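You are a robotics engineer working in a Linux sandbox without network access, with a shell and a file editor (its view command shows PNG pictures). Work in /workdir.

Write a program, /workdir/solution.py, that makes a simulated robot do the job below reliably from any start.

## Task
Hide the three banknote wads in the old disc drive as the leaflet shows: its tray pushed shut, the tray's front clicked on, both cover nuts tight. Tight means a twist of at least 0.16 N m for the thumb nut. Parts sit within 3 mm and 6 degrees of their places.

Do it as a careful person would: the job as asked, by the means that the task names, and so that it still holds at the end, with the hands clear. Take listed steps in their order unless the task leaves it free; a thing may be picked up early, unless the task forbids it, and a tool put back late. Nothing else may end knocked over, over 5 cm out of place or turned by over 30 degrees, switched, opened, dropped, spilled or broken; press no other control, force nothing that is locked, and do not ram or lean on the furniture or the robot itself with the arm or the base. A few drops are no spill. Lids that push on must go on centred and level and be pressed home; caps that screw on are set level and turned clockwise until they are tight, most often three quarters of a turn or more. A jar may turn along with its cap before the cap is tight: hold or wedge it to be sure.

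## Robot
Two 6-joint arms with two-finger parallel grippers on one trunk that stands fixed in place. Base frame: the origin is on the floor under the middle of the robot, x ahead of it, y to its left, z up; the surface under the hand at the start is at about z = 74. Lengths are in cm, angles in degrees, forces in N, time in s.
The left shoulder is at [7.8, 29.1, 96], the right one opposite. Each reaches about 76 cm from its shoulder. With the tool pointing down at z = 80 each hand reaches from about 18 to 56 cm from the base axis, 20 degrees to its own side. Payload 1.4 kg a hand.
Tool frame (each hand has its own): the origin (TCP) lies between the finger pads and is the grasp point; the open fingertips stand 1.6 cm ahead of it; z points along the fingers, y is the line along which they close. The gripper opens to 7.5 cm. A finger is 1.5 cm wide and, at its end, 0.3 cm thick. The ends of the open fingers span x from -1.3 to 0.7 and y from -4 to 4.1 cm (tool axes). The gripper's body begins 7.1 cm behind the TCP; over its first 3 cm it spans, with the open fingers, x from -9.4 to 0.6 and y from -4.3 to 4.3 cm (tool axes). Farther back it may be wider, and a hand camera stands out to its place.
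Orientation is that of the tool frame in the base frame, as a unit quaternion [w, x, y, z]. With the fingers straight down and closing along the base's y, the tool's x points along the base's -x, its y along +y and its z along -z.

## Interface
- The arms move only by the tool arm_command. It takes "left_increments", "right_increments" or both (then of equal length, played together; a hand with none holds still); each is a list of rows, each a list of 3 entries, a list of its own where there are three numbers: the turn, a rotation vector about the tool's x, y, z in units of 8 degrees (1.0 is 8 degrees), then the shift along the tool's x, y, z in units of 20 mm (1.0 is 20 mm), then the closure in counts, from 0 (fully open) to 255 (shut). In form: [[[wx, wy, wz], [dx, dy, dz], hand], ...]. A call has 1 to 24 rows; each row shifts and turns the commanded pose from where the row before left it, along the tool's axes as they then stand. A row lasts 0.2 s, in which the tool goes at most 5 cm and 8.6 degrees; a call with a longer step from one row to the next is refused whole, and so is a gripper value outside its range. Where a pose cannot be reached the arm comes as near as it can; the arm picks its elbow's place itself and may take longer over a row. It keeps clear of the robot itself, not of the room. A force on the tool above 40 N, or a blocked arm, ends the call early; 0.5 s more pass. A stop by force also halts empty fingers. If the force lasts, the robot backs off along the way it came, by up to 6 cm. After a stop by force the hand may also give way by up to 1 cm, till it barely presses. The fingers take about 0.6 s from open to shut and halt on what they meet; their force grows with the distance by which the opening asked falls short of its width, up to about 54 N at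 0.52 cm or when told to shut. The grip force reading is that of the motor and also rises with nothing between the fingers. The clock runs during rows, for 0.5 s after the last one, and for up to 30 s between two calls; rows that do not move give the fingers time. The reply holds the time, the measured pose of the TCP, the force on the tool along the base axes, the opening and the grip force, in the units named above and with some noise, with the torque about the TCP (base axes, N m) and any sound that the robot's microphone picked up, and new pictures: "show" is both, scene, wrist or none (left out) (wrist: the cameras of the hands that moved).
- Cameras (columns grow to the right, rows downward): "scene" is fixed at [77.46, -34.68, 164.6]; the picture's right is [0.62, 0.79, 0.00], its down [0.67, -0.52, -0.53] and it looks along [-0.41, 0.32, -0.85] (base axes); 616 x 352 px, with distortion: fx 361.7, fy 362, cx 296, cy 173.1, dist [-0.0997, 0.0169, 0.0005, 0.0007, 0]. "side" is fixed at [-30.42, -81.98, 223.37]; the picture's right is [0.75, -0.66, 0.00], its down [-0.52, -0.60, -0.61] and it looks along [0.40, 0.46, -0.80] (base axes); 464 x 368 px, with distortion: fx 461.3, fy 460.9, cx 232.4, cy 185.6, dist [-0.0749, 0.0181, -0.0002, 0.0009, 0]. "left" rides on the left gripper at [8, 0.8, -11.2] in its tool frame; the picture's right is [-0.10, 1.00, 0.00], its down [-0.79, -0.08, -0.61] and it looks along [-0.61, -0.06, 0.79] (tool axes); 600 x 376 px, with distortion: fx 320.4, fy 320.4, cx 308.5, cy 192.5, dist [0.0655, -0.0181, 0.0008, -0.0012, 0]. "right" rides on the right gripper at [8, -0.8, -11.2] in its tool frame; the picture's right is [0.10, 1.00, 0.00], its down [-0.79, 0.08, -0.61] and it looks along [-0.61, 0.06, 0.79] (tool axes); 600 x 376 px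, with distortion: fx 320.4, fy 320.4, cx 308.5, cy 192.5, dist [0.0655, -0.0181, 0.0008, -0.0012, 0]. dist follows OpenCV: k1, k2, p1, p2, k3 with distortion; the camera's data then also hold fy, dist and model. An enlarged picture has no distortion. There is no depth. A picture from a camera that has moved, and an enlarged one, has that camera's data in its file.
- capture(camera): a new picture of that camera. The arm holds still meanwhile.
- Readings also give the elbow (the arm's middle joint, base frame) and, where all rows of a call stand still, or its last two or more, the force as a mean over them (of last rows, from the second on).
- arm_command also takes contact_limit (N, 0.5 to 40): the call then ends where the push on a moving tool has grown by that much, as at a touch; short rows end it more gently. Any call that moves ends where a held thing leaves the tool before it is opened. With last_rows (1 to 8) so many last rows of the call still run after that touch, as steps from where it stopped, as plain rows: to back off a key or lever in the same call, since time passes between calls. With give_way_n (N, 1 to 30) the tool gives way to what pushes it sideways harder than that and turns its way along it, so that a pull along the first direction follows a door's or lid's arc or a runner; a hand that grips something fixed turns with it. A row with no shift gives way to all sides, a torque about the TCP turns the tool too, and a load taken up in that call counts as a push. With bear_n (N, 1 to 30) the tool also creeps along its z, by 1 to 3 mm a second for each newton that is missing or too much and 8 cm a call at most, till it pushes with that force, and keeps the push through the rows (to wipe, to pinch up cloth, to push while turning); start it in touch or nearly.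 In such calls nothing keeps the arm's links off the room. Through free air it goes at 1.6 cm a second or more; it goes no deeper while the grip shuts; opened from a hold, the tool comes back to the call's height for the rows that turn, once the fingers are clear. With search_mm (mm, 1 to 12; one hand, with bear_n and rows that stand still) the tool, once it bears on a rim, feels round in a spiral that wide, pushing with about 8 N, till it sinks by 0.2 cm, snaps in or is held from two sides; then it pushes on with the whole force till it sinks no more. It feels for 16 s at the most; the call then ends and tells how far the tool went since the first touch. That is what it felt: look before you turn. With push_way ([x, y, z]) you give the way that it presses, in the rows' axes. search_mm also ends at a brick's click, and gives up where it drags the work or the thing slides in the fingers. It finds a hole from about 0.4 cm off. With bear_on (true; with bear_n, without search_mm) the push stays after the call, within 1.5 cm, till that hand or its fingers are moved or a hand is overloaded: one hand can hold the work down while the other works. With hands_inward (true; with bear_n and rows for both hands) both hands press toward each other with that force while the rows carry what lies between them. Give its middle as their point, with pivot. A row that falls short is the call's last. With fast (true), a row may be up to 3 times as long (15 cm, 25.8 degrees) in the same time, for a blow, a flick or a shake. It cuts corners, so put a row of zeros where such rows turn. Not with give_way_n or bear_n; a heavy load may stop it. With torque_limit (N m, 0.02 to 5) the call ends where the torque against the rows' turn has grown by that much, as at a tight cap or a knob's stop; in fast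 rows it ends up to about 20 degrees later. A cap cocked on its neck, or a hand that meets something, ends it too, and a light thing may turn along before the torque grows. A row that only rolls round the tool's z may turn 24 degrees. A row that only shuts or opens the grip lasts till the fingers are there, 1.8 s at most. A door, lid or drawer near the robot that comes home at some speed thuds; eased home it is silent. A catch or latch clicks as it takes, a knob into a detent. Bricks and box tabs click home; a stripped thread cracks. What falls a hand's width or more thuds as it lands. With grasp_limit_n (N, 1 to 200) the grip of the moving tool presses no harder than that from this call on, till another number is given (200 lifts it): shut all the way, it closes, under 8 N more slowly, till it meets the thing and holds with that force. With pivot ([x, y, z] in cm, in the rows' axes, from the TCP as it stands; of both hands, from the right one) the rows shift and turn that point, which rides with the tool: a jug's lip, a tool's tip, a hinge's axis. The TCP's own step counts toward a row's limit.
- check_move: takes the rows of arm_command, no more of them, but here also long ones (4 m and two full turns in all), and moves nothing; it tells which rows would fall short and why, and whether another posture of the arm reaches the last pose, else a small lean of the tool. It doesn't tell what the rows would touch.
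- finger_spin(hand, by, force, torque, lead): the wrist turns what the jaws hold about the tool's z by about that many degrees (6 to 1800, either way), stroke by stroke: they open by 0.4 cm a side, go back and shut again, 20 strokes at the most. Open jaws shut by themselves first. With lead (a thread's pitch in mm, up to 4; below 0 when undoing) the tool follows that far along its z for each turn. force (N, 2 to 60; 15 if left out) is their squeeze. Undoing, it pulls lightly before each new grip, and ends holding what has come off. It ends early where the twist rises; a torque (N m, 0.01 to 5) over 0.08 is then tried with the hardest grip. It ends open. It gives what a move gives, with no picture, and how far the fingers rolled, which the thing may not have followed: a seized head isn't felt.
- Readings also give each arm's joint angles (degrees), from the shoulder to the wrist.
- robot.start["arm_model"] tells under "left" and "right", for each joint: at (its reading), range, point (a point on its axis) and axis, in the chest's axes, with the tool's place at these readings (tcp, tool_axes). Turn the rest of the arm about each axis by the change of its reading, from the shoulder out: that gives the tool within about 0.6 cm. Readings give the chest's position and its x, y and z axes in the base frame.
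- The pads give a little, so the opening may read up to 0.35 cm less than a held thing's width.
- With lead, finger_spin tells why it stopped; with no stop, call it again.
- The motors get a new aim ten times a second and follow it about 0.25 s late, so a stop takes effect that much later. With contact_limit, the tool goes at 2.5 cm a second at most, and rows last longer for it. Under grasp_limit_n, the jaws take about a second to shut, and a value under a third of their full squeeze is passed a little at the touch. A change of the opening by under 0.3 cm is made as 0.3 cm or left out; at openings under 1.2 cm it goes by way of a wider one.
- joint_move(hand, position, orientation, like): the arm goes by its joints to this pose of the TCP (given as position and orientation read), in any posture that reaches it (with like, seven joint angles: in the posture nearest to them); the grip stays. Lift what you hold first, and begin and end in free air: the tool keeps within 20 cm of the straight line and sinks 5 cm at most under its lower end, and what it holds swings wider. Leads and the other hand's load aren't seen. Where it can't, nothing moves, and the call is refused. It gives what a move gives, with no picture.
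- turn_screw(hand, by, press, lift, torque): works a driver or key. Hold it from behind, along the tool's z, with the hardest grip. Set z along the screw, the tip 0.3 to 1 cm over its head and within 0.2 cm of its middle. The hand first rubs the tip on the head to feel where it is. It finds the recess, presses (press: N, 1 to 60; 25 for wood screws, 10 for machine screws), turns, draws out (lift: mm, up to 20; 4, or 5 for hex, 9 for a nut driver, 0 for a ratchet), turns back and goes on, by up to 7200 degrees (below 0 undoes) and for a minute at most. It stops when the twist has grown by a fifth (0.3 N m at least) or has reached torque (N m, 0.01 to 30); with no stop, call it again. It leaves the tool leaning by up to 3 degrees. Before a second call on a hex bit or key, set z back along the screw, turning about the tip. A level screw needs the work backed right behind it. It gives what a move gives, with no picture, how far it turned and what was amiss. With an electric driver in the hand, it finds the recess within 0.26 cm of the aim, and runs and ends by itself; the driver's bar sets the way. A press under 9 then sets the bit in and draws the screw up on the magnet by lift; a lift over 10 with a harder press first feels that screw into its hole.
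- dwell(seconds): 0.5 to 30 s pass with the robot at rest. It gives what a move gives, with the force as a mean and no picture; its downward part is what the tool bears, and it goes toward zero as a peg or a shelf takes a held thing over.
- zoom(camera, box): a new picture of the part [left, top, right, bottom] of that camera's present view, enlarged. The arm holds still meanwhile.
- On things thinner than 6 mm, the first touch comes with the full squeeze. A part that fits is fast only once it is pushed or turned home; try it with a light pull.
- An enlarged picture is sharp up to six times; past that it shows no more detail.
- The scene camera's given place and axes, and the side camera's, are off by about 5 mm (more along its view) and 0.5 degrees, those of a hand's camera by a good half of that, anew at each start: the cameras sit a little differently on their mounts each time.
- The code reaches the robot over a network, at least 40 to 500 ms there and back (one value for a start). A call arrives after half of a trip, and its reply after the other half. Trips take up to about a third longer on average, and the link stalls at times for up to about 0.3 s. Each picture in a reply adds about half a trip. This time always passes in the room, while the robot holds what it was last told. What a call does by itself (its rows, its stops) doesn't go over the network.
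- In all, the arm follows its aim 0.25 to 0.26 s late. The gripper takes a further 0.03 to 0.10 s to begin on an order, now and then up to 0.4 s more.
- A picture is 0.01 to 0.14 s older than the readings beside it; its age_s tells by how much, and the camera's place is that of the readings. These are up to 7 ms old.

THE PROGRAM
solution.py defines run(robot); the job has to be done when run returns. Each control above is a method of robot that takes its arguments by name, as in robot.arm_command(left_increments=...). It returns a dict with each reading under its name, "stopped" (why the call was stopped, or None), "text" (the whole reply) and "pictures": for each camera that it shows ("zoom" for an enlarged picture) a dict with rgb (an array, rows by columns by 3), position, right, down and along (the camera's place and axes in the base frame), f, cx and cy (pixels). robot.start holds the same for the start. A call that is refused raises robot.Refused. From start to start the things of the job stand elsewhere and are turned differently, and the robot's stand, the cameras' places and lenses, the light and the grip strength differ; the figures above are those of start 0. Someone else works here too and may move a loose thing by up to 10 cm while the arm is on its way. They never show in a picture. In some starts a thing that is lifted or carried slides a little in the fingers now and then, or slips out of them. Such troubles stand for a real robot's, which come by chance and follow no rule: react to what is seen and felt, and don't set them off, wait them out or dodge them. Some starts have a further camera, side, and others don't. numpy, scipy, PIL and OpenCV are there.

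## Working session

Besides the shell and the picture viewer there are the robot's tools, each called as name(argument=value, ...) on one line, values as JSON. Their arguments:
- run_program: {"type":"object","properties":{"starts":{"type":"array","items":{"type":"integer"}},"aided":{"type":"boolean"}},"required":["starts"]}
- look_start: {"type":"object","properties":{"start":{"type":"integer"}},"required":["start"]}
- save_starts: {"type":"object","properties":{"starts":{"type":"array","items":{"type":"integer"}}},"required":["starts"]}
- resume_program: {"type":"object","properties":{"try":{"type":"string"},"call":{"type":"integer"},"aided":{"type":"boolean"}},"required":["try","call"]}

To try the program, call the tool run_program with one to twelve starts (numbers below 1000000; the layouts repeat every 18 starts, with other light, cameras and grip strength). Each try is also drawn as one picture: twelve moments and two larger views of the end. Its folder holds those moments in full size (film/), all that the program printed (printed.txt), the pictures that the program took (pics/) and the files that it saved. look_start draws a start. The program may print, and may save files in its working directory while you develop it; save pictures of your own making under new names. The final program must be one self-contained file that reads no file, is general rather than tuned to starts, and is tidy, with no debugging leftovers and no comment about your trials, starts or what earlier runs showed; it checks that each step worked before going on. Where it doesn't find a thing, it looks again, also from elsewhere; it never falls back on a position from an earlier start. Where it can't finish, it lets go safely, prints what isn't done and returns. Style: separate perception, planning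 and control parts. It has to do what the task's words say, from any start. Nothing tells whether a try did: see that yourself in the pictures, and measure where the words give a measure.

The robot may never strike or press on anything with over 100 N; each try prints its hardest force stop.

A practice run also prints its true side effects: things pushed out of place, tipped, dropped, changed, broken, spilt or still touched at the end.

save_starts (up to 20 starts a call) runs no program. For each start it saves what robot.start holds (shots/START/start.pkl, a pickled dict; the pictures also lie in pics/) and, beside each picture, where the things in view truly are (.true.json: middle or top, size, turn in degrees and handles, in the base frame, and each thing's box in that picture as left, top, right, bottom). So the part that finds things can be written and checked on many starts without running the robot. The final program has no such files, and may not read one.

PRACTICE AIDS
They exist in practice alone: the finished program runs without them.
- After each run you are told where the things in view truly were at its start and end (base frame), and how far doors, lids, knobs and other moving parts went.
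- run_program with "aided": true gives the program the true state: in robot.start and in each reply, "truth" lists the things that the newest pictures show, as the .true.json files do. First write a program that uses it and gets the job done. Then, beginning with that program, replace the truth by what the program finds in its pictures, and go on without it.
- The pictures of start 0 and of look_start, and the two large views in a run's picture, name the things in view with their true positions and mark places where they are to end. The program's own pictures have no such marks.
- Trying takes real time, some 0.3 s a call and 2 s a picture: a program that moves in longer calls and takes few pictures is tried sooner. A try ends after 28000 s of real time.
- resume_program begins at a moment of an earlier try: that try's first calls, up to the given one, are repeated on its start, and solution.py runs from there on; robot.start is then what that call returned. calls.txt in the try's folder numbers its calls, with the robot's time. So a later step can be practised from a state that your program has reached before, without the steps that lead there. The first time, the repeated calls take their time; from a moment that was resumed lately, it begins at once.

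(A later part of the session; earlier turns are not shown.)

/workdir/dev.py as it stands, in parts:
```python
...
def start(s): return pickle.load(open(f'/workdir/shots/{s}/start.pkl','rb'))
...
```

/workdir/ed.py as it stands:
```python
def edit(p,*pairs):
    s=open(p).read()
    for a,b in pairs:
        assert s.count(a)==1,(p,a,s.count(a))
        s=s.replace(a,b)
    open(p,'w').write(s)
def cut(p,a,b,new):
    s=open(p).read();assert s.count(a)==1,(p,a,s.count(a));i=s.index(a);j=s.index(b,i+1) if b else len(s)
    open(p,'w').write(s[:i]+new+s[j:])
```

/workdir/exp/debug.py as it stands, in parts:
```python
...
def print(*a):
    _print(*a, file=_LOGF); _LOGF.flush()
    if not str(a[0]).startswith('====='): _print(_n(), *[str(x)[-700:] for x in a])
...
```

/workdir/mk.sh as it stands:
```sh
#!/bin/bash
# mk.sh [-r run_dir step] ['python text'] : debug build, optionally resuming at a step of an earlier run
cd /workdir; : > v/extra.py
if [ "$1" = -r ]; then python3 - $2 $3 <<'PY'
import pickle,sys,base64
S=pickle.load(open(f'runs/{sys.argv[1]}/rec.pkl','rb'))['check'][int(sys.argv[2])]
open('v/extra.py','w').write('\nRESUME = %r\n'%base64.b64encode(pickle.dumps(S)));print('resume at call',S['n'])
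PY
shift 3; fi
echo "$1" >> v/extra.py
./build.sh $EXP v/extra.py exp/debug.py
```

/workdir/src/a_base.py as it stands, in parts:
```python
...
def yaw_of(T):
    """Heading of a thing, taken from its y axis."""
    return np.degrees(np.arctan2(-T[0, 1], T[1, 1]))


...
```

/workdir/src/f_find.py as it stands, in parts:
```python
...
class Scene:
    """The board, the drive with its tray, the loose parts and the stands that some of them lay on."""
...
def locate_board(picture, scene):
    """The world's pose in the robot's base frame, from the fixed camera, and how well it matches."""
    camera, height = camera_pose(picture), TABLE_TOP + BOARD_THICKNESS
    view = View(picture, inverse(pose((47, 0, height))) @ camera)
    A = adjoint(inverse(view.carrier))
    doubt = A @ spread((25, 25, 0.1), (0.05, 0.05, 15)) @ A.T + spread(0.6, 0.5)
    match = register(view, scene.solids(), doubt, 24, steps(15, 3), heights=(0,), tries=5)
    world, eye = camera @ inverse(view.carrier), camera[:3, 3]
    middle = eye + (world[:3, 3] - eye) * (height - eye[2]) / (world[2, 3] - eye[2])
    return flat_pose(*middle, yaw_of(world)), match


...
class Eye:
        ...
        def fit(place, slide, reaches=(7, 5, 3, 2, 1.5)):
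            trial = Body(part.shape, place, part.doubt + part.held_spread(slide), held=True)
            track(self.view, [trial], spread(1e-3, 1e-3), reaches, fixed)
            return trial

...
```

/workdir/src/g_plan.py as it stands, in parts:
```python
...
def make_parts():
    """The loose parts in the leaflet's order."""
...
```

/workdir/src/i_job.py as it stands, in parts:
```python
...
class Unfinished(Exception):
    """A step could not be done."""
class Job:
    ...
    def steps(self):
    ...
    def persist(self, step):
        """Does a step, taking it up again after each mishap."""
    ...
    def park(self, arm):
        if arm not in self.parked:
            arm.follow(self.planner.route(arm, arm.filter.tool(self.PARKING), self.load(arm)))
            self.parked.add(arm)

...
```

```bash
cd /workdir && cat src/i_job.py | head -280
```

```text
# ======================================================================================================================
# The job
# ======================================================================================================================

class Unfinished(Exception):
    """A step could not be done."""


class Job:
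    PARKING = np.array([0.0, -20, 90, 78, 90, 0])
    BOARD_MIDDLE, BOARD_REACH = (-3.5, -3), (20, 42)

    def __init__(self, robot):
        pictures = robot.start["pictures"]
        self.robot, self.scene = robot, Scene(make_parts())
        self.world, _ = locate_board(pictures["scene"], self.scene)
        self.arms = [Arm(robot, name, self.world) for name in ("left", "right")]
        self.eyes = {arm: Eye(arm, other, self.scene, pictures[arm.name]) for arm, other in (self.arms, self.arms[::-1])}
        self.planner = Planner(self.arms, self.scene)
        self.parked, self.lost = set(), False
        for arm, eye in self.eyes.items():
            eye.look(pictures[arm.name])

    def steps(self):
        first, second, card, slim, front, cover, near_nut, far_nut = self.scene.parts
        return [("finding the parts", self.survey),
                ("first thick wad into its pocket", lambda: self.seat(first)),
                ("second thick wad into its pocket", lambda: self.seat(second)),
                ("circuit card onto its posts", lambda: self.seat(card)),
                ("tray pushed shut", self.shut_tray),
                ("slim wad into the tray", lambda: self.seat(slim)),
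                ("tray front clicked on", lambda: self.click_on(front)),
                ("cover on", lambda: self.seat(cover)),
                ("first nut tight", lambda: self.screw_on(near_nut)),
                ("second nut tight", lambda: self.screw_on(far_nut))]

    def persist(self, step):
        """Does a step, taking it up again after each mishap."""
        for attempt in range(14):
            try:
                if attempt:
                    self.regroup()
                return step()
            except Mishap as mishap:
                print(f"Starting over: {mishap}")
        raise Unfinished("it went wrong again and again")

    def regroup(self):
        """Lifts the hands clear after a mishap and makes sure of where the board is."""
        for arm in self.arms:
            part = self.load(arm)
            if part and self.has_left(part):
                arm.open(part.grasp.wide)
                part.pose, part.grasp, part.missed = arm.tool @ part.pose, None, True
            elif part is None and arm.closure == 255 and arm.opening > 0.5:
                arm.open(arm.opening + 1)
            if arm not in self.parked:
                arm.glide(raised(arm.tool, max(0.0, 11 - arm.tool[2, 3])))
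        if self.lost:
            self.get_bearings()

    def get_bearings(self):
        """Finds the board anew with the fixed camera, since it may have been pushed."""
        for arm in self.arms:
            self.park(arm)
        world, match = locate_board(self.robot.capture(camera="scene")["pictures"]["scene"], self.scene)
        world = world if match > 0.4 else self.world
        for arm in self.arms:
            arm.filter.follow_board(inverse(self.world) @ world, 0.8, 1.0)
            self.eyes[arm].look(arm.picture())
        self.world, self.lost = world, False

    # Moving and looking

    def look(self, arm):
        part = self.load(arm)
        if part and self.has_left(part):
            raise Mishap(f"the {part.name} has left the fingers")
        if not self.eyes[arm].look(arm.picture()):
            self.lost = True
            raise Mishap("the drive is not seen where it should be")
        return self.eyes[arm].view

    def load(self, arm):
        return next((part for part in self.scene.parts if part.holder is arm), None)

    @staticmethod
    def has_left(part):
        return "left the tool" in (part.holder.reply["stopped"] or "") or part.holder.opening < part.grasp.width - 0.6

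    def park(self, arm):
        if arm not in self.parked:
            arm.follow(self.planner.route(arm, arm.filter.tool(self.PARKING), self.load(arm)))
            self.parked.add(arm)

    def travel(self, arm, target, alone=True):
        """Takes an arm to a pose over the board, by default with the other one out of its way."""
        for other in self.arms:
            if other is not arm and alone:
                self.park(other)
        self.parked.discard(arm)
        arm.follow(self.planner.route(arm, target, self.load(arm)))

    def view_from(self, points, eye, arms=None):
        """Looks at these points from eye with whichever hand suits. Returns the view, or None."""
        arm, tool = self.planner.viewpoint(points, np.array(eye, float), arms)
        if arm is None:
            return None
        self.travel(arm, tool, alone=arms is None)
        if arm.closure:
            arm.open(WIDEST)
        return self.look(arm)

    def view_round(self, x, y, distance, arms=None):
        """Looks at the board round a place."""
        for back in (0.4, 0.7, 1.0):
            eye = (x, y, 0) + unit(np.array([-back, 0, 1])) * distance
            view = self.view_from(grid((x - distance / 6, x + distance / 6), (y - distance / 2, y + distance / 2), [0]), eye, arms)
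            if view is not None:
                return [view]
        return []

    def survey(self):
        first, second, card, slim, front, cover, *nuts = self.scene.parts
        views = [eye.view for eye in self.eyes.values() if eye.match >= 0.4]
        for x, last in ((-12, False), (2, False), (-9, True)):
            for arm, y in zip(self.arms, (19, -22)):
                views += self.view_round(x, y, 36, [arm])
            for part in (cover, card, first, second, slim, front, *nuts):
                if part.pose is None:
                    find(views, part, self.scene, self.BOARD_MIDDLE, self.BOARD_REACH, wary=not last)
            views, missing = [], [part.name for part in self.scene.parts if part.pose is None]
            if not missing:
                break
        else:
            raise Unfinished("not found: " + ", ".join(missing))
        sort_wads(first, second, slim)
        self.scene.stands = [card.stand(), slim.stand()]

    def spot(self, arm, part):
        """Looks for a lying part where it should be, and then round about. Returns whether it was seen."""
        view = self.look(arm)
        if not part.seen:
            part.missed = not find([view], part, self.scene, part.pose[:2, 3], 12, 5.5)
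        return part.seen

    def recover(self, part):
        """Looks round the place where a part last was, and then all over the board, from ever new places."""
        last = part.pose[:2, 3]
        for number in range(3):
            places = grid((-15, -9, -3, 3), (-26, -1, 24)) + spiral(number, 3)[:2]
            places = sorted(places, key=lambda place: np.linalg.norm(place - last))
            views = []
            for (x, y), distance in zip([last, *places], [26] + [32] * len(places)):
                new = self.view_round(x, y, distance)
                if find(new, part, self.scene, (x, y), (14, 21), 5.5):
                    return
                views += new
            if part.shape is FRONT and find(views, part, self.scene, self.BOARD_MIDDLE, self.BOARD_REACH, 5.5, wary=False):
                return
        raise Unfinished(f"the {part.name} was lost from sight")

    def round_up_strays(self):
        """Searches for the waiting parts that have gone from where they lay. Returns whether there were any."""
        strays = [part for part in self.scene.lying()
                  if part.gone and not part.stayed and np.hypot(*(part.pose - part.goal)[:2, 3]) > 1]
        for part in strays:
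            part.missed = True
            self.recover(part)
        return bool(strays)

    def trace(self, arm, part):
        """Makes sure of where a part has come to lie after this hand has left it."""
        self.look(arm)
        if not part.seen:
            self.view_round(*part.pose[:2, 3], 26)
        if not part.seen:
            part.missed = True
            self.recover(part)

    # Picking and putting

    @staticmethod
    def grip(part, grasp, place):
        """Shuts the fingers on a part that is at this place. Returns whether they have it."""
        arm = grasp.arm
        in_hand = inverse(arm.tool) @ place
        arm.shut(part.squeeze)
        if not grasp.fits(arm.opening):
            arm.open(grasp.wide)
            return False
        part.pose = shifted(in_hand, (0, -(in_hand @ grasp.tool)[1, 3], 0))
        part.grasp, part.last_view, part.slid = grasp, None, False
        part.doubt = np.linalg.inv(np.linalg.inv(part.doubt) + np.linalg.inv(part.held_spread(0.3))) + spread(0.04, 0.8)
        return True

    def pick(self, part, grasp):
        """Takes hold of a part. Returns whether the hand has it.

        A part that was missed and then found in the same place is just hard to make out from here, and is taken on trust.
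        """
        arm, planned = grasp.arm, part.body().corners()
        on_trust, part.stayed = part.stayed, False

        def still_there():
            if on_trust:
                self.look(arm)
            elif not self.spot(arm, part):
                return False
            if part.gone or self.round_up_strays():
                return False
            shift = abs(part.body().corners() - planned).max()
            return shift < 0.4 or (shift < 1.5 and grasp.is_free(self.scene, part, part.pose, grasp.wide))

        self.travel(arm, raised(part.pose @ grasp.tool, 6))
        if arm.closure:
            arm.open(WIDEST)
        if not still_there():
            return False
        if not grasp.is_free(self.scene, part, raised(part.pose, 1), WIDEST):
            arm.open(grasp.wide)
        arm.glide(raised(part.pose @ grasp.tool, 2.0))
        if not still_there():
            return False
        arm.open(grasp.wide)
        arm.settle(raised(part.pose @ grasp.tool, 1.8), 0.15)
        arm.glide(raised(part.pose @ grasp.tool, 0.3), 0.5)
        if not still_there():
            return False
        arm.settle(part.pose @ grasp.tool, 0.09, 2.0)
        if not self.grip(part, grasp, part.pose):
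            arm.barred.append(arm.joints)
            return False
        arm.glide(raised(arm.tool, 2.5), 0.5)
        self.look(arm)
        return True

    def release(self, part):
        """Opens the fingers and draws them up."""
        arm = part.holder
        arm.relax()
        arm.open(part.grasp.loose)
        part.pose, part.grasp, part.doubt = arm.tool @ part.pose, None, spread(0.15, 1.5)
        arm.glide(raised(arm.tool, 3), 0.5)

    def set_down(self, part, place):
        """Lays a held part on the board."""
        arm = part.holder
        if place is None:
            raise Unfinished(f"there is no place to lay the {part.name} down")
        self.travel(arm, raised(place, 2) @ inverse(part.pose))
        self.look(arm)
        arm.settle(raised(place, 0.8) @ inverse(part.pose), 0.15, part.radius, 3)
        arm.lower(raised(place, -0.15 - 0.4 * part.slid) @ inverse(part.pose), 0, 0.5)
        self.release(part)
        self.spot(arm, part)

    def fetch(self, part):
        """Gets a part into a hand that can put it in, with stops to change the grasp. Returns its goal."""
        for _ in range(8):
            if part.holder:
                goal = self.planner.goal_in_hand(part)
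                if goal is not None:
                    return goal
                self.set_down(part, self.planner.place_aside(part))
            if part.missed:
                self.recover(part)
            if part.shape is FRONT and not self.is_upright(part):
                self.turn_over(part)
                continue
            grasp, place, final = self.planner.transfer(part)
            if grasp is None:
                raise Unfinished(f"no hand can bring the {part.name} to its place")
            if self.pick(part, grasp):
                if not final:
                    self.set_down(part, place)
                elif self.planner.still_suits(part, place):
                    return place
```

```bash
cd /workdir && cat src/i_job.py | tail -n +281
```

```text
        raise Mishap(f"the {part.name} could not be picked up")

    def line_up(self, part, place, approach):
        """Carries a held part by these offsets from its place and holds it just over it."""
        arm = part.holder

        def tool(offset):
            if not self.planner.still_suits(part, place):
                raise Mishap(f"the {part.name} has slid in the fingers")
            return shifted(place, offset) @ inverse(part.pose)

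        if len(approach) > 1:
            self.travel(arm, raised(tool(approach[0]), 1))
        for offset in approach:
            self.look(arm)
            arm.settle(tool(offset), 0.15, part.radius, 3)
        for _ in range(3):
            self.look(arm)
            if arm.aside(offset_between(arm.tool, tool(approach[-1])), part.radius) < 0.07:
                break
            arm.settle(tool(approach[-1]), 0.06, part.radius)

    def insert(self, part, place, depth):
        """Lowers a held part into its place, if need be a few times. Returns whether it came within depth of it."""
        arm = part.holder
        for attempt in range(10):
            aim = shifted(place, spiral(attempt, 0.06))
            self.line_up(part, aim, part.approach[-1 if attempt else 0:])
            if arm.lower(raised(aim, -0.1) @ inverse(part.pose), part.radius) - 0.1 < depth:
                return True
            arm.glide(raised(arm.tool, 0.6), 0.5)
        return False

    @staticmethod
    def is_seated(part, within=0.28):
        if part.holder or part.missed or not part.seen:
            return False
        return abs(part.body().corners() - apply(part.goals(yaw_of(part.pose))[0], part.shape.corners)).max() < within

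    def seat(self, part):
        for _ in range(5):
            place, arm = self.fetch(part), part.holder
            if self.insert(part, place, 0.33 if part.shape is COVER else 0.17):
                self.release(part)
                self.trace(arm, part)
                if self.is_seated(part):
                    return
            else:
                self.set_down(part, self.planner.place_aside(part))
        raise Unfinished(f"the {part.name} does not sit in its place")

    # The tray and its front

    def shut_tray(self):
        for force in (6, 8, 12):
            start, end = (pose((0, y, 2.1)) for y in (-12.3 - self.scene.tray_out, -10.9))
            grasp = self.planner.poke([start, end], (0,))
            arm = grasp.arm
            self.travel(arm, raised(start, 5) @ grasp.tool)
            self.look(arm)
            arm.open(0)
            arm.glide(start @ grasp.tool)
            self.look(arm)
            left = arm.push(end @ grasp.tool, (0, 1, 0), force)
            arm.relax()
            self.scene.tray_out = max(0.0, left - 0.4)
            arm.glide(shifted(arm.tool, (0, -1.5, 0)))
            arm.glide(raised(arm.tool, 6))
            arm.open(WIDEST)
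            self.scene.tray_out, match = find_tray(self.look(arm), self.scene)
            if match > 0.45 and self.scene.tray_out < 0.2:
                return
        raise Unfinished("the tray does not stay shut")

    def inspect(self, front):
        """Looks at the front from its sides to tell which way up it lies."""
        across, fits = turn(z=wrap(yaw_of(front.pose), 180)) @ (-1, 0, 0), []
        for side in (0.8, -0.8, 1.2, -1.2):
            view = self.view_from(front.body().corners(), front.pose[:3, 3] + unit(across * side + UP) * 22)
            if view is not None:
                front.pose = fit_lengthwise(view, front, self.scene, front.pose).pose
                fits.append(fit_any_way_up(view, front, self.scene, front.pose))
                evidence = np.sum([[body.evidence for body in row] for row in fits], axis=0)
                if np.diff(np.sort(evidence))[-1] > 10 and len(fits) > 1:
                    break
        best = max((row[evidence.argmax()] for row in fits), key=lambda body: body.evidence, default=None)
        if best is None or best.match < 0.55:
            front.missed = True
            raise Mishap("the tray front is not seen where it was")
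        front.pose, front.seen, front.inspected = best.pose, True, True
        front.doubt = front.lying_spread(front.pose, 0.25, 0.05, 0.2, 1.5)

    def is_upright(self, front):
        if not front.inspected:
            self.inspect(front)
        return front.rest_at(front.pose) is UPRIGHT

    def turn_over(self, front):
        """Picks the lying front up and passes it to the other hand, which holds it a quarter turn further round."""
        give, take, place = self.planner.turn_over(front)
        if give is None:
            raise Unfinished("the hands cannot stand the tray front up")
        if not self.pick(front, give) or take is None:
            return
        self.travel(give.arm, place @ inverse(front.pose))
        self.look(give.arm)
        place, arm = give.arm.tool @ front.pose, take.arm
        self.travel(arm, place @ take.tool @ pose((0, 0, -10)), alone=False)
        try:
            arm.open(take.wide + 1)
            for back in (5, 2.2):
                self.look(arm)
                arm.glide(place @ take.tool @ pose((0, 0, -back)))
                place = find_in_air(self.look(arm), front, self.scene, place)
            arm.glide(place @ take.tool, 0.5)
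            arm.settle(place @ take.tool, 0.12, 2, 4)
            front.doubt = spread(0.2, 1.5)
            self.grip(front, take, place)
        finally:
            spare = give if front.grasp is take else take
            spare.arm.open(spare.wide + 1)
            spare.arm.glide(spare.arm.tool @ pose((0, 0, -10)), 0.7)
            self.park(spare.arm)
        self.look(front.holder)

    def set_on_pins(self, front):
        place, arm = self.fetch(front), front.holder
        arm.snapped = False
        if self.insert(front, raised(place, 0.35), 0.15):
            self.release(front)
            self.trace(arm, front)
        else:
            self.set_down(front, self.planner.place_aside(front))

    def press_home(self, front):
        top = raised(pose(front.goal[:3, 3]), 0.76)
        grasp = self.planner.poke([top], (0,))
        arm = grasp.arm
        self.travel(arm, raised(top, 2.5) @ grasp.tool)
        arm.open(0)
        self.look(arm)
        arm.settle(raised(top, 1.0) @ grasp.tool, 0.1, 1)
        arm.push(raised(top, -1) @ grasp.tool, -UP, 33, 0.2)
        arm.relax()
        arm.glide(raised(arm.tool, 4))
        arm.open(WIDEST)
        front.doubt = spread(0.3, 2)
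        self.trace(arm, front)

    def click_on(self, front):
        for _ in range(6):
            if not self.is_seated(front, 0.55):
                self.set_on_pins(front)
            elif any(arm.snapped for arm in self.arms):
                return
            else:
                self.press_home(front)
        raise Unfinished("the tray front does not click on")

    # The nuts

    def try_thread(self, nut, place):
        """Sets the held nut on its stud and turns it a little. Returns whether the thread has taken it."""
        arm, grip = nut.holder, inverse(nut.pose)
        try:
            arm.lower(raised(place, THREAD_LENGTH - 0.1) @ grip, 0, 0.06)
            for angle in np.linspace(0, FIRST_TURN, 8):
                arm.bear(place @ flat_pose(0, 0, 0, angle) @ grip, 0.03, 3)
        except Mishap:
            if self.has_left(nut):
                raise
        return arm.is_tied()

    def start_thread(self, nut):
        for attempt in range(16):
            fresh, place = nut.holder is None, self.fetch(nut)
            place = shifted(place, spiral(attempt, 0.04))
            self.line_up(nut, place, nut.approach[0 if fresh else -1:])
            if self.try_thread(nut, place):
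                self.release(nut)
                nut.pose = raised(nut.goal, THREAD_LENGTH)
                return
            if attempt % 4 == 3 or not nut.seen:
                self.set_down(nut, self.planner.place_aside(nut))
        raise Unfinished("the nut does not take its thread")

    def run_down(self, nut):
        """Turns a nut down its stud, stroke by stroke, and tightens it with the hardest grip."""
        grasp, heading, span = self.planner.stroke(nut)
        if grasp is None:
            raise Unfinished("no hand can turn the nut")
        arm, snug = grasp.arm, False

        def tool(angle, lift=0.0):
            return flat_pose(*nut.pose[:3, 3] + UP * lift, heading - angle) @ grasp.tool

        self.travel(arm, tool(0, 2))
        arm.open(grasp.wide)
        self.look(arm)
        arm.settle(tool(0, 1.6), 0.15, 1, 3)
        arm.glide(tool(0), 0.5)
        for _ in range(int(2 * 360 * THREAD_LENGTH / THREAD_PITCH / span)):
            nut.doubt = nut.doubt + spread(0.05, 0.1)
            self.look(arm)
            arm.settle(tool(0), 0.12, 1, 4)
            arm.shut(60 if snug else 30)
            if not grasp.fits(arm.opening):
                nut.missed = True
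                raise Mishap("the nut is not between the fingers")
            tight = snug and arm.wring(nut.pose[:3, 3], TIGHT + 0.2) > TIGHT + 0.11
            snug = not snug and arm.turn_against([tool(angle, -0.15) for angle in np.linspace(0, span, 24)[1:]], 0.15)
            turned = offset_between(arm.tool, tool(0))[5]
            arm.relax()
            arm.open(grasp.wide)
            if tight:
                return arm.glide(raised(arm.tool, 3), 0.5)
            nut.pose = raised(nut.pose, -THREAD_PITCH * turned / 360)
            arm.follow([tool(angle) for angle in np.linspace(turned, 0, int(abs(turned) / 6.5) + 2)[1:]])
        raise Unfinished("the nut does not come tight")

    def screw_on(self, nut):
        if nut.missed:
            self.recover(nut)
        if nut.holder or np.hypot(*(nut.pose - nut.goal)[:2, 3]) > 0.6:
            self.start_thread(nut)
        self.run_down(nut)

    def clear_hands(self):
        for arm in self.arms:
            part = self.load(arm)
            if part:
                self.set_down(part, self.planner.place_aside(part))
        for arm in self.arms:
            self.park(arm)


def run(robot):
    job = Job(robot)
    steps_left = job.steps()
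    try:
        while steps_left:
            job.persist(steps_left[0][1])
            steps_left.pop(0)
    except (Unfinished, robot.Refused) as trouble:
        print(f"Stopped: {trouble}. Not done: " + "; ".join(name for name, _ in steps_left))
    try:
        job.persist(job.clear_hands)
    except (Unfinished, robot.Refused) as trouble:
        print(f"The hands are not clear: {trouble}")
```

```bash
cd /workdir && cat exp/debug.py && cat dev.py && ls shots && ls runs | tail -20
```

```text
import pickle as _pickle, traceback as _tb, base64 as _b64, time as _time
np.set_printoptions(suppress=True, precision=2, linewidth=200)
LOG, _D = [], {'depth': 0, 'rec': None, 'job': None, 'base': 0, 'check': {}}
class _Recorder:
    def __init__(self, robot): self._r = robot; self.start = robot.start; self.Refused = robot.Refused; self.calls = []
    def __getattr__(self, name):
        def call(**kw):
            r = getattr(self._r, name)(**kw); self.calls.append((name, kw, r))
            if r.get('stopped'): _say('STOPPED', r['stopped'])
            if r.get('heard'): _say('SOUND', r.get('heard')); _print(_n(), r.get('heard'))
            if 'out of reach' in r['text']: _say('SHORT', [l for l in r['text'].split('\n') if 'out of reach' in l])
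            return r
        return call
def _n(): return _D['base'] + len(_D['rec'].calls)
_LOGF = open('log.txt', 'w'); _print = print
def print(*a):
    _print(*a, file=_LOGF); _LOGF.flush()
    if not str(a[0]).startswith('====='): _print(_n(), *[str(x)[-700:] for x in a])
def _say(*a): _print('%4d' % _n(), '  ' * _D['depth'], *a, file=_LOGF)
def _fmt(x):
    if isinstance(x, Part): return x.name
    if isinstance(x, Arm): return x.name
    if isinstance(x, Grasp): return f'<{x.arm.name} p{x.pitch} h{yaw_of(x.tool):.0f} w{x.width}>'
    if isinstance(x, np.ndarray) and x.shape == (4, 4): return f'[{x[0,3]:.2f} {x[1,3]:.2f} {x[2,3]:.2f} y{yaw_of(x):.1f} t{tilt_of(x):.1f}]'
    if isinstance(x, (float, np.floating)): return f'{x:.2f}'
    if isinstance(x, (tuple, list)): return '(' + ' '.join(map(_fmt, x[:6 if len(x) < 9 else 1])) + ')'
    if isinstance(x, np.ndarray) and x.size > 12: return '..'
    if isinstance(x, np.ndarray): return str(x).replace('\n', '')
    if isinstance(x, (View, Scene)): return type(x).__name__
    return str(x)
def _trace(cls, name, before=True, extra=None):
    f = getattr(cls, name, None) if cls else globals().get(name)
    if f is None: return
    def g(*a, **k):
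        args = ' '.join(_fmt(x) for x in (a[1:] if cls else a)); n0 = _n()
        if before: _say(name, args)
        _D['depth'] += 1
        try: r = f(*a, **k)
        finally: _D['depth'] -= 1
        if not before or r is not None: _say(name, '' if before else args, '->', _fmt(r), f'({_n() - n0})', extra(*a) if extra else '')
        return r
    if cls: setattr(cls, name, g)
    else: globals()[name] = g
for _name in [k for k, v in vars(Job).items() if callable(v) and not isinstance(v, staticmethod) and k not in ('__init__', 'steps', 'look', 'load', 'travel', 'park', 'spot', 'persist', 'view_round')]: _trace(Job, _name)
_off = lambda arm, T, *a: offset_between(arm.tool, T)
for _name in ('settle', 'lower', 'push'): _trace(Arm, _name, False, _off)
_trace(Arm, 'is_tied', False); _trace(Arm, 'wring', False, lambda arm, p, *a: 'twist %.2f' % arm.twist_about(p)); _trace(Arm, 'turn_against', False, lambda arm, *a: 'twist %.2f' % arm.twist_about(apply(arm.tool, PAD_MIDDLE)))
_trace(Arm, 'shut', False, lambda arm, *a: (arm.opening, arm.reply[arm.name + '_grip_force']))
_trace(Planner, 'transfer', False); _trace(Planner, 'turn_over', False); _trace(Planner, 'place_aside', False); _trace(Planner, 'stroke', False); _trace(None, 'find', False, lambda v, p, *a: (_fmt(p.pose), p.tone)); _trace(None, 'find_tray', False); _trace(None, 'find_in_air', False)
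_look = Eye.look
_note = Eye._note
def _note2(self, part, body):
    _note(self, part, body)
    if body.seen: _D['notes'].append((self.scene.parts.index(part), body.pose, body.held, body.match, body.seen))
Eye._note = _note2
def _look2(self, picture):
    _D['notes'] = []; before = self.arm.tool; ok = _look(self, picture); v = self.view
    txt = ' '.join(f"{self.scene.parts[i].name.split()[-1]}{'*' * h}:{m:.2f}/{s:.0f}" + (_fmt(v.carrier @ T if h else T) if h or self.scene.parts[i] is _D.get('part') else '') for i, T, h, m, s in _D['notes'])
    _say('look', self.arm.name, f'{self.match:.2f}' + '' if ok else 'FAILED %.2f' % self.match, offset_between(before, v.carrier), txt)
    LOG.append(dict(n=_n(), k=len(_D['rec'].calls) - 1, arm=self.arm.name, carrier=v.carrier, mount=self.mount, opening=self.arm.opening, notes=_D['notes'], tray=self.scene.tray_out, ok=ok, joints=self.arm.joints, aim=self.arm.aim))
    return ok
Eye.look = _look2
_pick = Job.pick
def _pick2(self, part, *a): _D['part'] = part; return _pick(self, part, *a)
Job.pick = _pick2
_send = Arm.send
def _send2(self, aims, *a, **k):
    r = _send(self, aims, *a, **k); _D.setdefault('path', []).append((_n(), self.name, self.tool, self.joints, self.aim, self.opening)); return r
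Arm.send = _send2
def _state(job):
    return dict(n=_n(), start=_D['start'], world=job.world, parked=[a.name for a in job.parked], tray=job.scene.tray_out, stands=[b.pose for b in job.scene.stands],
                arms=[dict(f=(a.filter.state, a.filter.doubt, a.filter.last), mount=job.eyes[a].mount, v={k: v for k, v in vars(a).items() if k not in ('robot', 'kinematics', 'filter', 'reply')}) for a in job.arms],
                parts=[{k: getattr(p, k) for k in ('pose', 'doubt', 'tone', 'seen', 'missed', 'inspected', 'stayed')} for p in job.scene.parts])
_init, _steps = Job.__init__, Job.steps
def _init2(self, robot):
    S = globals().get('RESUME')
    if S is None:
        _D['start'] = {k: v for k, v in dict(robot.start).items() if k not in ('pictures', 'text', 'truth')}
        return _init(self, robot)
    S = _pickle.loads(_b64.b64decode(S)); _D['base'] = S['n']; robot.start = _D['start'] = S['start']; _D['skip'] = S['step']
    self.scene = Scene(make_parts()); self.world = S['world']; self.scene.tray_out = S['tray']; self.robot = robot
    self.arms = [Arm(robot, n, self.world) for n in ('left', 'right')]; self.eyes = {}
    for a, s in zip(self.arms, S['arms']):
        a.filter.state, a.filter.doubt, a.filter.last = s['f']; vars(a).update(s['v']); a.aim = a.aim - vars(a).pop('bias', 0)
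        e = self.eyes[a] = Eye.__new__(Eye); e.other = self.arms[a is self.arms[0]]; e.arm, e.scene, e.mount, e.view, e.match = a, self.scene, s['mount'], None, 0.0
    for p, s in zip(self.scene.parts, S['parts']): vars(p).update(s)
    self.scene.stands = [Body(sh, T) for sh, T in zip((p.stand().shape for p in self.scene.parts[2:4]), S['stands'])] if S['stands'] else []
    self.lost = False; self.planner = Planner(self.arms, self.scene); self.parked = {a for a in self.arms if a.name in S['parked']}
def _steps2(self):
    def wrapped(k, name, f):
        def g():
            _D['check'].setdefault(k, dict(_state(self), step=k)); print('=====', k, name, 'call', _n(), 'cpu %.0f' % _time.process_time()); f()
        return name, g
    return [wrapped(k, *s) for k, s in enumerate(_steps(self)) if _D.get('skip', 0) <= k <= globals().get('LAST', 99) and k not in globals().get('SKIP', ())]
Job.__init__, Job.steps = _init2, _steps2
_inner_run = run
def run(robot):
    rec = _D['rec'] = _Recorder(robot)
    try: _inner_run(rec)
    except Exception: print(_tb.format_exc())
    print('end', _n(), 'cpu %.0f' % _time.process_time())
    _pickle.dump(dict(start=dict(robot.start), calls=rec.calls, log=LOG, check=_D['check'], path=_D.get('path'), base=_D['base']), open('rec.pkl', 'wb'))
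import glob,pickle,time,json,sys
for _f in sorted(glob.glob('/workdir/src/*.py')): exec(compile(open(_f).read(),_f,'exec'))
from vw import sheet,bright
np.set_printoptions(suppress=True,precision=2,linewidth=220)
def start(s): return pickle.load(open(f'/workdir/shots/{s}/start.pkl','rb'))
def read_pose(r,h):
    q=r[h+'_orientation'];return pose(r[h+'_position'],Rotation.from_quat([*q[1:],q[0]]).as_matrix())
def overlay(view,bodies,others=(),s=1,mask=True):
    im=(255*(np.clip(view.rgb,0,255)/255)**.6)
    if mask: im[view.usable==0]*=np.array([1,.8,.8])
    im=cv2.resize(im.astype(np.uint8),None,fx=s,fy=s,interpolation=cv2.INTER_CUBIC)
    scene=[b for b in (*bodies,*others) if b.shape is not None]
    for b in bodies:
        e=b.edges(view,scene)
        px,n,w=e.in_picture(view);t,_,f=e.search(view,1.5)
        for a,b_,c,ww in zip(px,t,f,w):
            ok=c>.3*ww and np.linalg.norm(a-b_)<1.2
            cv2.circle(im,tuple(np.round(((a+.5)*s-.5)*8).astype(int)),7,(0,255,0) if ok else (255,0,0),-1,cv2.LINE_AA,3)
    return im
def truth(s):
    T={}
    for f in glob.glob(f'/workdir/shots/{s}/pics/*.true.json'):
        for t in json.load(open(f))['things']: T[(t['name'],tuple(t['centre']))]=t
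    return list(T.values())
0
1
10
11
12
13
14
15
16
17
18
19
2
20
21
22
23
24
25
26
27
28
29
3
30
31
32
33
34
35
4
5
6
7
8
9
033_start70
033_start71
034_start5
035_start59
036_start76
036_start77
036_start78
036_start79
036_start82
036_start89
037_start76
038_start72
038_start73
038_start74
038_start75
038_start82
038_start83
038_start85
038_start86
039_start83
```

```bash
cd /workdir && cat > t_board.py <<'EOF'
from dev import *
for s in range(0,36,2):
    st=start(s); out=[]
    for cam in ('scene','side'):
        if cam in st['pictures']:
            t=time.time(); w,m=locate_board(st['pictures'][cam],Scene(make_parts())); out.append('%s %s y%.1f m%.2f %.1fs'%(cam,w[:2,3],yaw_of(w),m,time.time()-t))
    print(s,*out)
EOF
OMP_NUM_THREADS=1 python3 t_board.py
```

```text
0 scene [42.41  3.3 ] y0.2 m0.64 2.9s side [42.02  2.92] y0.3 m0.51 1.4s
2 scene [49.24 -6.72] y-0.3 m0.60 1.8s side [48.45 -6.61] y0.1 m0.63 2.0s
4 scene [53.91  7.25] y0.1 m0.61 3.3s side [53.47  8.88] y-0.1 m0.55 2.0s
6 scene [48.24  2.9 ] y0.2 m0.70 3.1s side [47.94  2.57] y0.2 m0.50 1.7s
8 scene [47.82 -7.38] y-0.1 m0.62 1.9s side [47.68 -7.92] y0.2 m0.67 2.0s
10 scene [54.5  -7.28] y-0.4 m0.68 3.5s side [53.42 -7.33] y0.2 m0.70 1.9s
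12 scene [43.02 -8.36] y0.1 m0.71 2.8s side [42.71 -6.32] y0.4 m0.68 2.6s
14 scene [52.49  3.32] y0.1 m0.65 2.0s side [53.25  3.49] y-0.2 m0.57 2.2s
16 scene [53.1 -1.4] y0.4 m0.68 1.9s side [53.28 -2.68] y0.3 m0.66 2.3s
18 scene [43.59  4.55] y0.2 m0.68 3.3s side [43.78  3.48] y-0.1 m0.66 2.9s
20 scene [47.79 -8.39] y0.3 m0.64 1.8s side [47.98 -6.73] y0.0 m0.62 3.1s
22 scene [54.03  7.09] y0.2 m0.63 3.5s side [52.32  7.53] y0.6 m0.56 1.9s
24 scene [48.46  2.25] y-0.2 m0.65 3.1s side [48.67  3.53] y0.4 m0.67 2.8s
26 scene [47.59 -6.3 ] y0.2 m0.69 2.7s side [48.08 -6.41] y0.2 m0.69 2.1s
28 scene [52.14 -7.76] y0.4 m0.65 3.8s side [53.53 -6.67] y-0.0 m0.66 2.0s
30 scene [42.34 -7.88] y0.3 m0.62 2.4s side [43.56 -7.21] y0.2 m0.67 2.1s
32 scene [55.67  2.12] y0.4 m0.66 3.9s side [53.07  3.25] y0.1 m0.65 2.4s
34 scene [52.47 -2.19] y-0.3 m0.65 3.7s side [53.78 -1.85] y-0.2 m0.71 3.0s
```

```bash
cd /workdir && cat t_dropstat.py && OMP_NUM_THREADS=1 python3 t_dropstat.py 2>&1 | cut -c1-200 | tail -50; cat exp/drop.py
```

```text
import re,glob,sys
for f in sorted(glob.glob('runs/*/log.txt')):
    if f.split('/')[1]<(sys.argv[1] if sys.argv[1:] else '028'): continue
    L=open(f).read().split('\n')
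    for i,l in enumerate(L):
        if l.startswith('Starting over') and ('left the tool' in l or 'has left' in l):
            prev=[x for x in L[max(0,i-6):i] if re.match(r'\s*\d+\s+(line_up|set_down|pick|turn_over|insert|try_thread|run_down|look|settle|lower)',x)]
            res=None;n=0
            for x in L[i:i+90]:
                m=re.search(r'find \(View.*?\) (.*?) Scene.*-> (True|False).*?\(\'(.*?)\'',x)
                if m:
                    n+=1;name=m.group(1)
                    if m.group(2)=='True': res=m.group(3);break
            print(f.split('/')[1],L[i-1].split()[0],name if n else '?',res,'views',n,'|',' '.join(prev[-1].split()[1:3]) if prev else '')
028_start10 581 ? None views 0 | set_down cover
029_start1 62 thick wad [-12.40 30.58 -0.01 y-1.1 t0.0] views 1 | settle [-12.70
031_start39 548 thumb nut [-12.90 -19.97 -0.00 y-0.0 t0.0] views 1 | line_up thumb
031_start41 107 thick wad [0.06 2.63 0.26 y0.2 t0.0] views 3 | line_up thick
031_start41 324 tray front [-14.37 -0.03 0.76 y176.6 t0.0] views 1 | set_down tray
032_start43 237 slim wad [-3.59 -24.75 0.15 y3.2 t0.0] views 1 | line_up slim
032_start43 620 thumb nut [-5.99 -17.29 -0.27 y-0.1 t3.9] views 1 | line_up thumb
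033_start61 24 thick wad [-13.30 15.40 0.01 y0.3 t0.0] views 1 | line_up thick
033_start62 18 thick wad [-9.90 18.88 0.01 y-4.9 t0.0] views 2 | line_up thick
033_start63 93 circuit card [3.65 -33.50 0.74 y1.6 t0.0] views 1 | line_up circuit
033_start63 1021 thumb nut [-14.93 1.12 -0.00 y-0.0 t0.0] views 1 | look right
033_start65 121 circuit card [4.06 -33.56 0.72 y-1.3 t0.1] views 1 | settle [4.00
033_start65 139 circuit card [4.15 -33.58 0.71 y-2.2 t0.0] views 1 | settle [4.08
033_start65 475 thumb nut [-14.01 -13.37 -0.00 y0.0 t0.0] views 1 | settle [-14.07
033_start69 115 circuit card [5.14 -26.79 2.55 y-175.1 t19.2] views 2 | line_up circuit
036_start77 388 tray front [-6.69 -20.99 0.76 y0.1 t0.0] views 1 | settle [-6.92
036_start79 244 tray front [-15.24 -1.43 0.85 y-77.7 t86.2] views 9 | settle [-10.86
036_start79 379 tray front [-14.69 -3.00 0.76 y0.6 t0.0] views 1 | line_up tray
036_start79 770 thumb nut [-14.01 -13.34 -0.00 y-0.0 t0.0] views 1 | line_up thumb
036_start82 19 thick wad None views 9 | line_up thick
036_start89 439 cover [-10.33 20.35 0.01 y0.4 t0.1] views 1 | line_up cover
036_start89 728 thumb nut [-15.45 -18.61 -0.00 y-0.0 t0.0] views 1 | settle [-15.56
038_start82 259 slim wad [-2.88 -22.82 -0.00 y0.2 t0.4] views 1 | line_up slim
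038_start82 856 thumb nut [-13.73 -19.65 -0.00 y-0.0 t0.0] views 1 | settle [-14.03
038_start86 324 tray front [-11.41 3.66 0.61 y-14.0 t90.0] views 1 | pick ->
038_start86 635 thumb nut [-15.06 -8.70 -0.00 y0.0 t0.0] views 1 | line_up thumb

# development only: lets go of each part once or twice in mid carry, skips the running down of the nuts, goes on after failures
_rng = {}
_drops = {}
_travel0 = Job.travel
def _truth(job, part):
    for name, kw, r in job.robot.calls[::-1][:1]:
        key = {'thick wad': 'green', 'circuit card': 'card', 'slim wad': 'slim', 'tray front': 'front', 'cover': 'cover', 'thumb nut': 'nut'}[part.name]
        for t in r.get('truth') or []:
            if key in t['name'] and 'centre' in t:
                p = apply(inverse(job.world), t['centre']) if 'O' not in _rng else np.array(t['centre']) - _rng['O']
                _say('TRUTH', t['name'], p, 'yaw', t.get('yaw', 0) + 90, 'tilt', t.get('tilt'))
def _travel1(self, arm, target, alone=True):
    part = self.load(arm)
    if 'r' not in _rng:
        _rng['r'] = np.random.default_rng(int(abs(self.world[0, 3] * 1e4)) + globals().get('SEED', 0))
        for t in self.robot.start.get('truth') or []:
            if t['name'] == 'old disc drive': _rng['O'] = np.r_[t['centre'][:2], 74.8]
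    k = self.scene.parts.index(part) if part else None
    if part is None or _drops.get(k, 0) >= DROPS.get(k, 0) or ('FRACS' not in globals() and _rng['r'].random() > 0.75): return _travel0(self, arm, target, alone)
    _drops[k] = _drops.get(k, 0) + 1
    for other in self.arms:
        if other is not arm and alone: self.park(other)
    self.parked.discard(arm)
    route = self.planner.route(arm, target, part); n = max(1, int(len(route) * (1 - _rng['r'].random() ** 1.3)))
    if 'FRACS' in globals(): n = max(1, int(len(route) * FRACS.pop(0)))
    arm.follow(route[:n]); _say('DROP', part.name, _fmt(arm.tool @ part.pose)); _print(_n(), 'DROP', part.name, _fmt(arm.tool @ part.pose))
    arm.closure = int(255 * (1 - min(WIDEST, part.grasp.width + 1.6) / WIDEST)); arm.follow(route[n:n + 2] or [route[-1]]); arm.send([arm.aim])
    arm.reply['stopped'] = 'the held thing left the tool'
    raise Mishap('test drop')
Job.travel = _travel1
_recover0 = Job.recover
def _recover1(self, part):
    try: _recover0(self, part)
    finally: _truth(self, part)
Job.recover = _recover1
Job.run_down = lambda self, nut: None
_persist0 = Job.persist
def _persist1(self, step):
    try: return _persist0(self, step)
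    except Unfinished as e:
        print('FAILED STEP', e)
        if globals().get('HALT'): raise
        self.regroup()
Job.persist = _persist1
```

```bash
cd /workdir && cat > v/e1.py <<'EOF'
from ed import *
edit('src/i_job.py',
('''        self.world, _ = locate_board(pictures["scene"], self.scene)
''','''        self.fixed_cameras = [name for name in ("scene", "side") if name in pictures]
        self.world = self.find_board()
        if self.world is None:
            raise Unfinished("the drive is not found")
'''),
('''    def get_bearings(self):
        """Finds the board anew with the fixed camera, since it may have been pushed."""
        for arm in self.arms:
            self.park(arm)
        world, match = locate_board(self.robot.capture(camera="scene")["pictures"]["scene"], self.scene)
        world = world if match > 0.4 else self.world
''','''    def find_board(self):
        """The world's pose in the base frame as the fixed cameras show it, or None."""
        fits = []
        for camera in self.fixed_cameras * 2:
            fits.append(locate_board(self.robot.capture(camera=camera)["pictures"][camera], self.scene))
            if fits[-1][1] > 0.45:
                break
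        world, match = max(fits, key=lambda fit: fit[1])
        return world if match > 0.35 else None

    def get_bearings(self):
        """Finds the board anew, since it may have been pushed."""
        for arm in self.arms:
            self.park(arm)
        world = self.find_board()
        if world is None:
            world = self.world
'''),
('''def run(robot):
    job = Job(robot)
    steps_left = job.steps()
    try:
        while steps_left:
            job.persist(steps_left[0][1])
            steps_left.pop(0)
    except (Unfinished, robot.Refused) as trouble:
        print(f"Stopped: {trouble}. Not done: " + "; ".join(name for name, _ in steps_left))
    try:
        job.persist(job.clear_hands)
    except (Unfinished, robot.Refused) as trouble:
        print(f"The hands are not clear: {trouble}")''','''def run(robot):
    try:
        job = Job(robot)
    except Unfinished as trouble:
        print(f"Stopped: {trouble}. Nothing is done.")
        return
    steps_left = job.steps()
    try:
        while steps_left:
            job.persist(steps_left[0][1])
            steps_left.pop(0)
    except (Unfinished, robot.Refused) as trouble:
        print(f"Stopped: {trouble}. Not done: " + "; ".join(name for name, _ in steps_left))
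    try:
        job.persist(job.clear_hands)
    except (Unfinished, robot.Refused) as trouble:
        print(f"The hands are not clear: {trouble}")'''))
edit('src/f_find.py',('''"""The world's pose in the robot's base frame, from the fixed camera, and how well it matches."""''','''"""The world's pose in the robot's base frame, from a fixed camera, and how well it matches."""'''))
edit('exp/debug.py',("self.lost = False; self.planner","self.lost = False; self.fixed_cameras = ['scene']; self.planner"))
EOF
PYTHONPATH=. python3 v/e1.py && ./mk.sh '' && cp -r src old/src_ctx13a
```

```text
2366 solution.py
```

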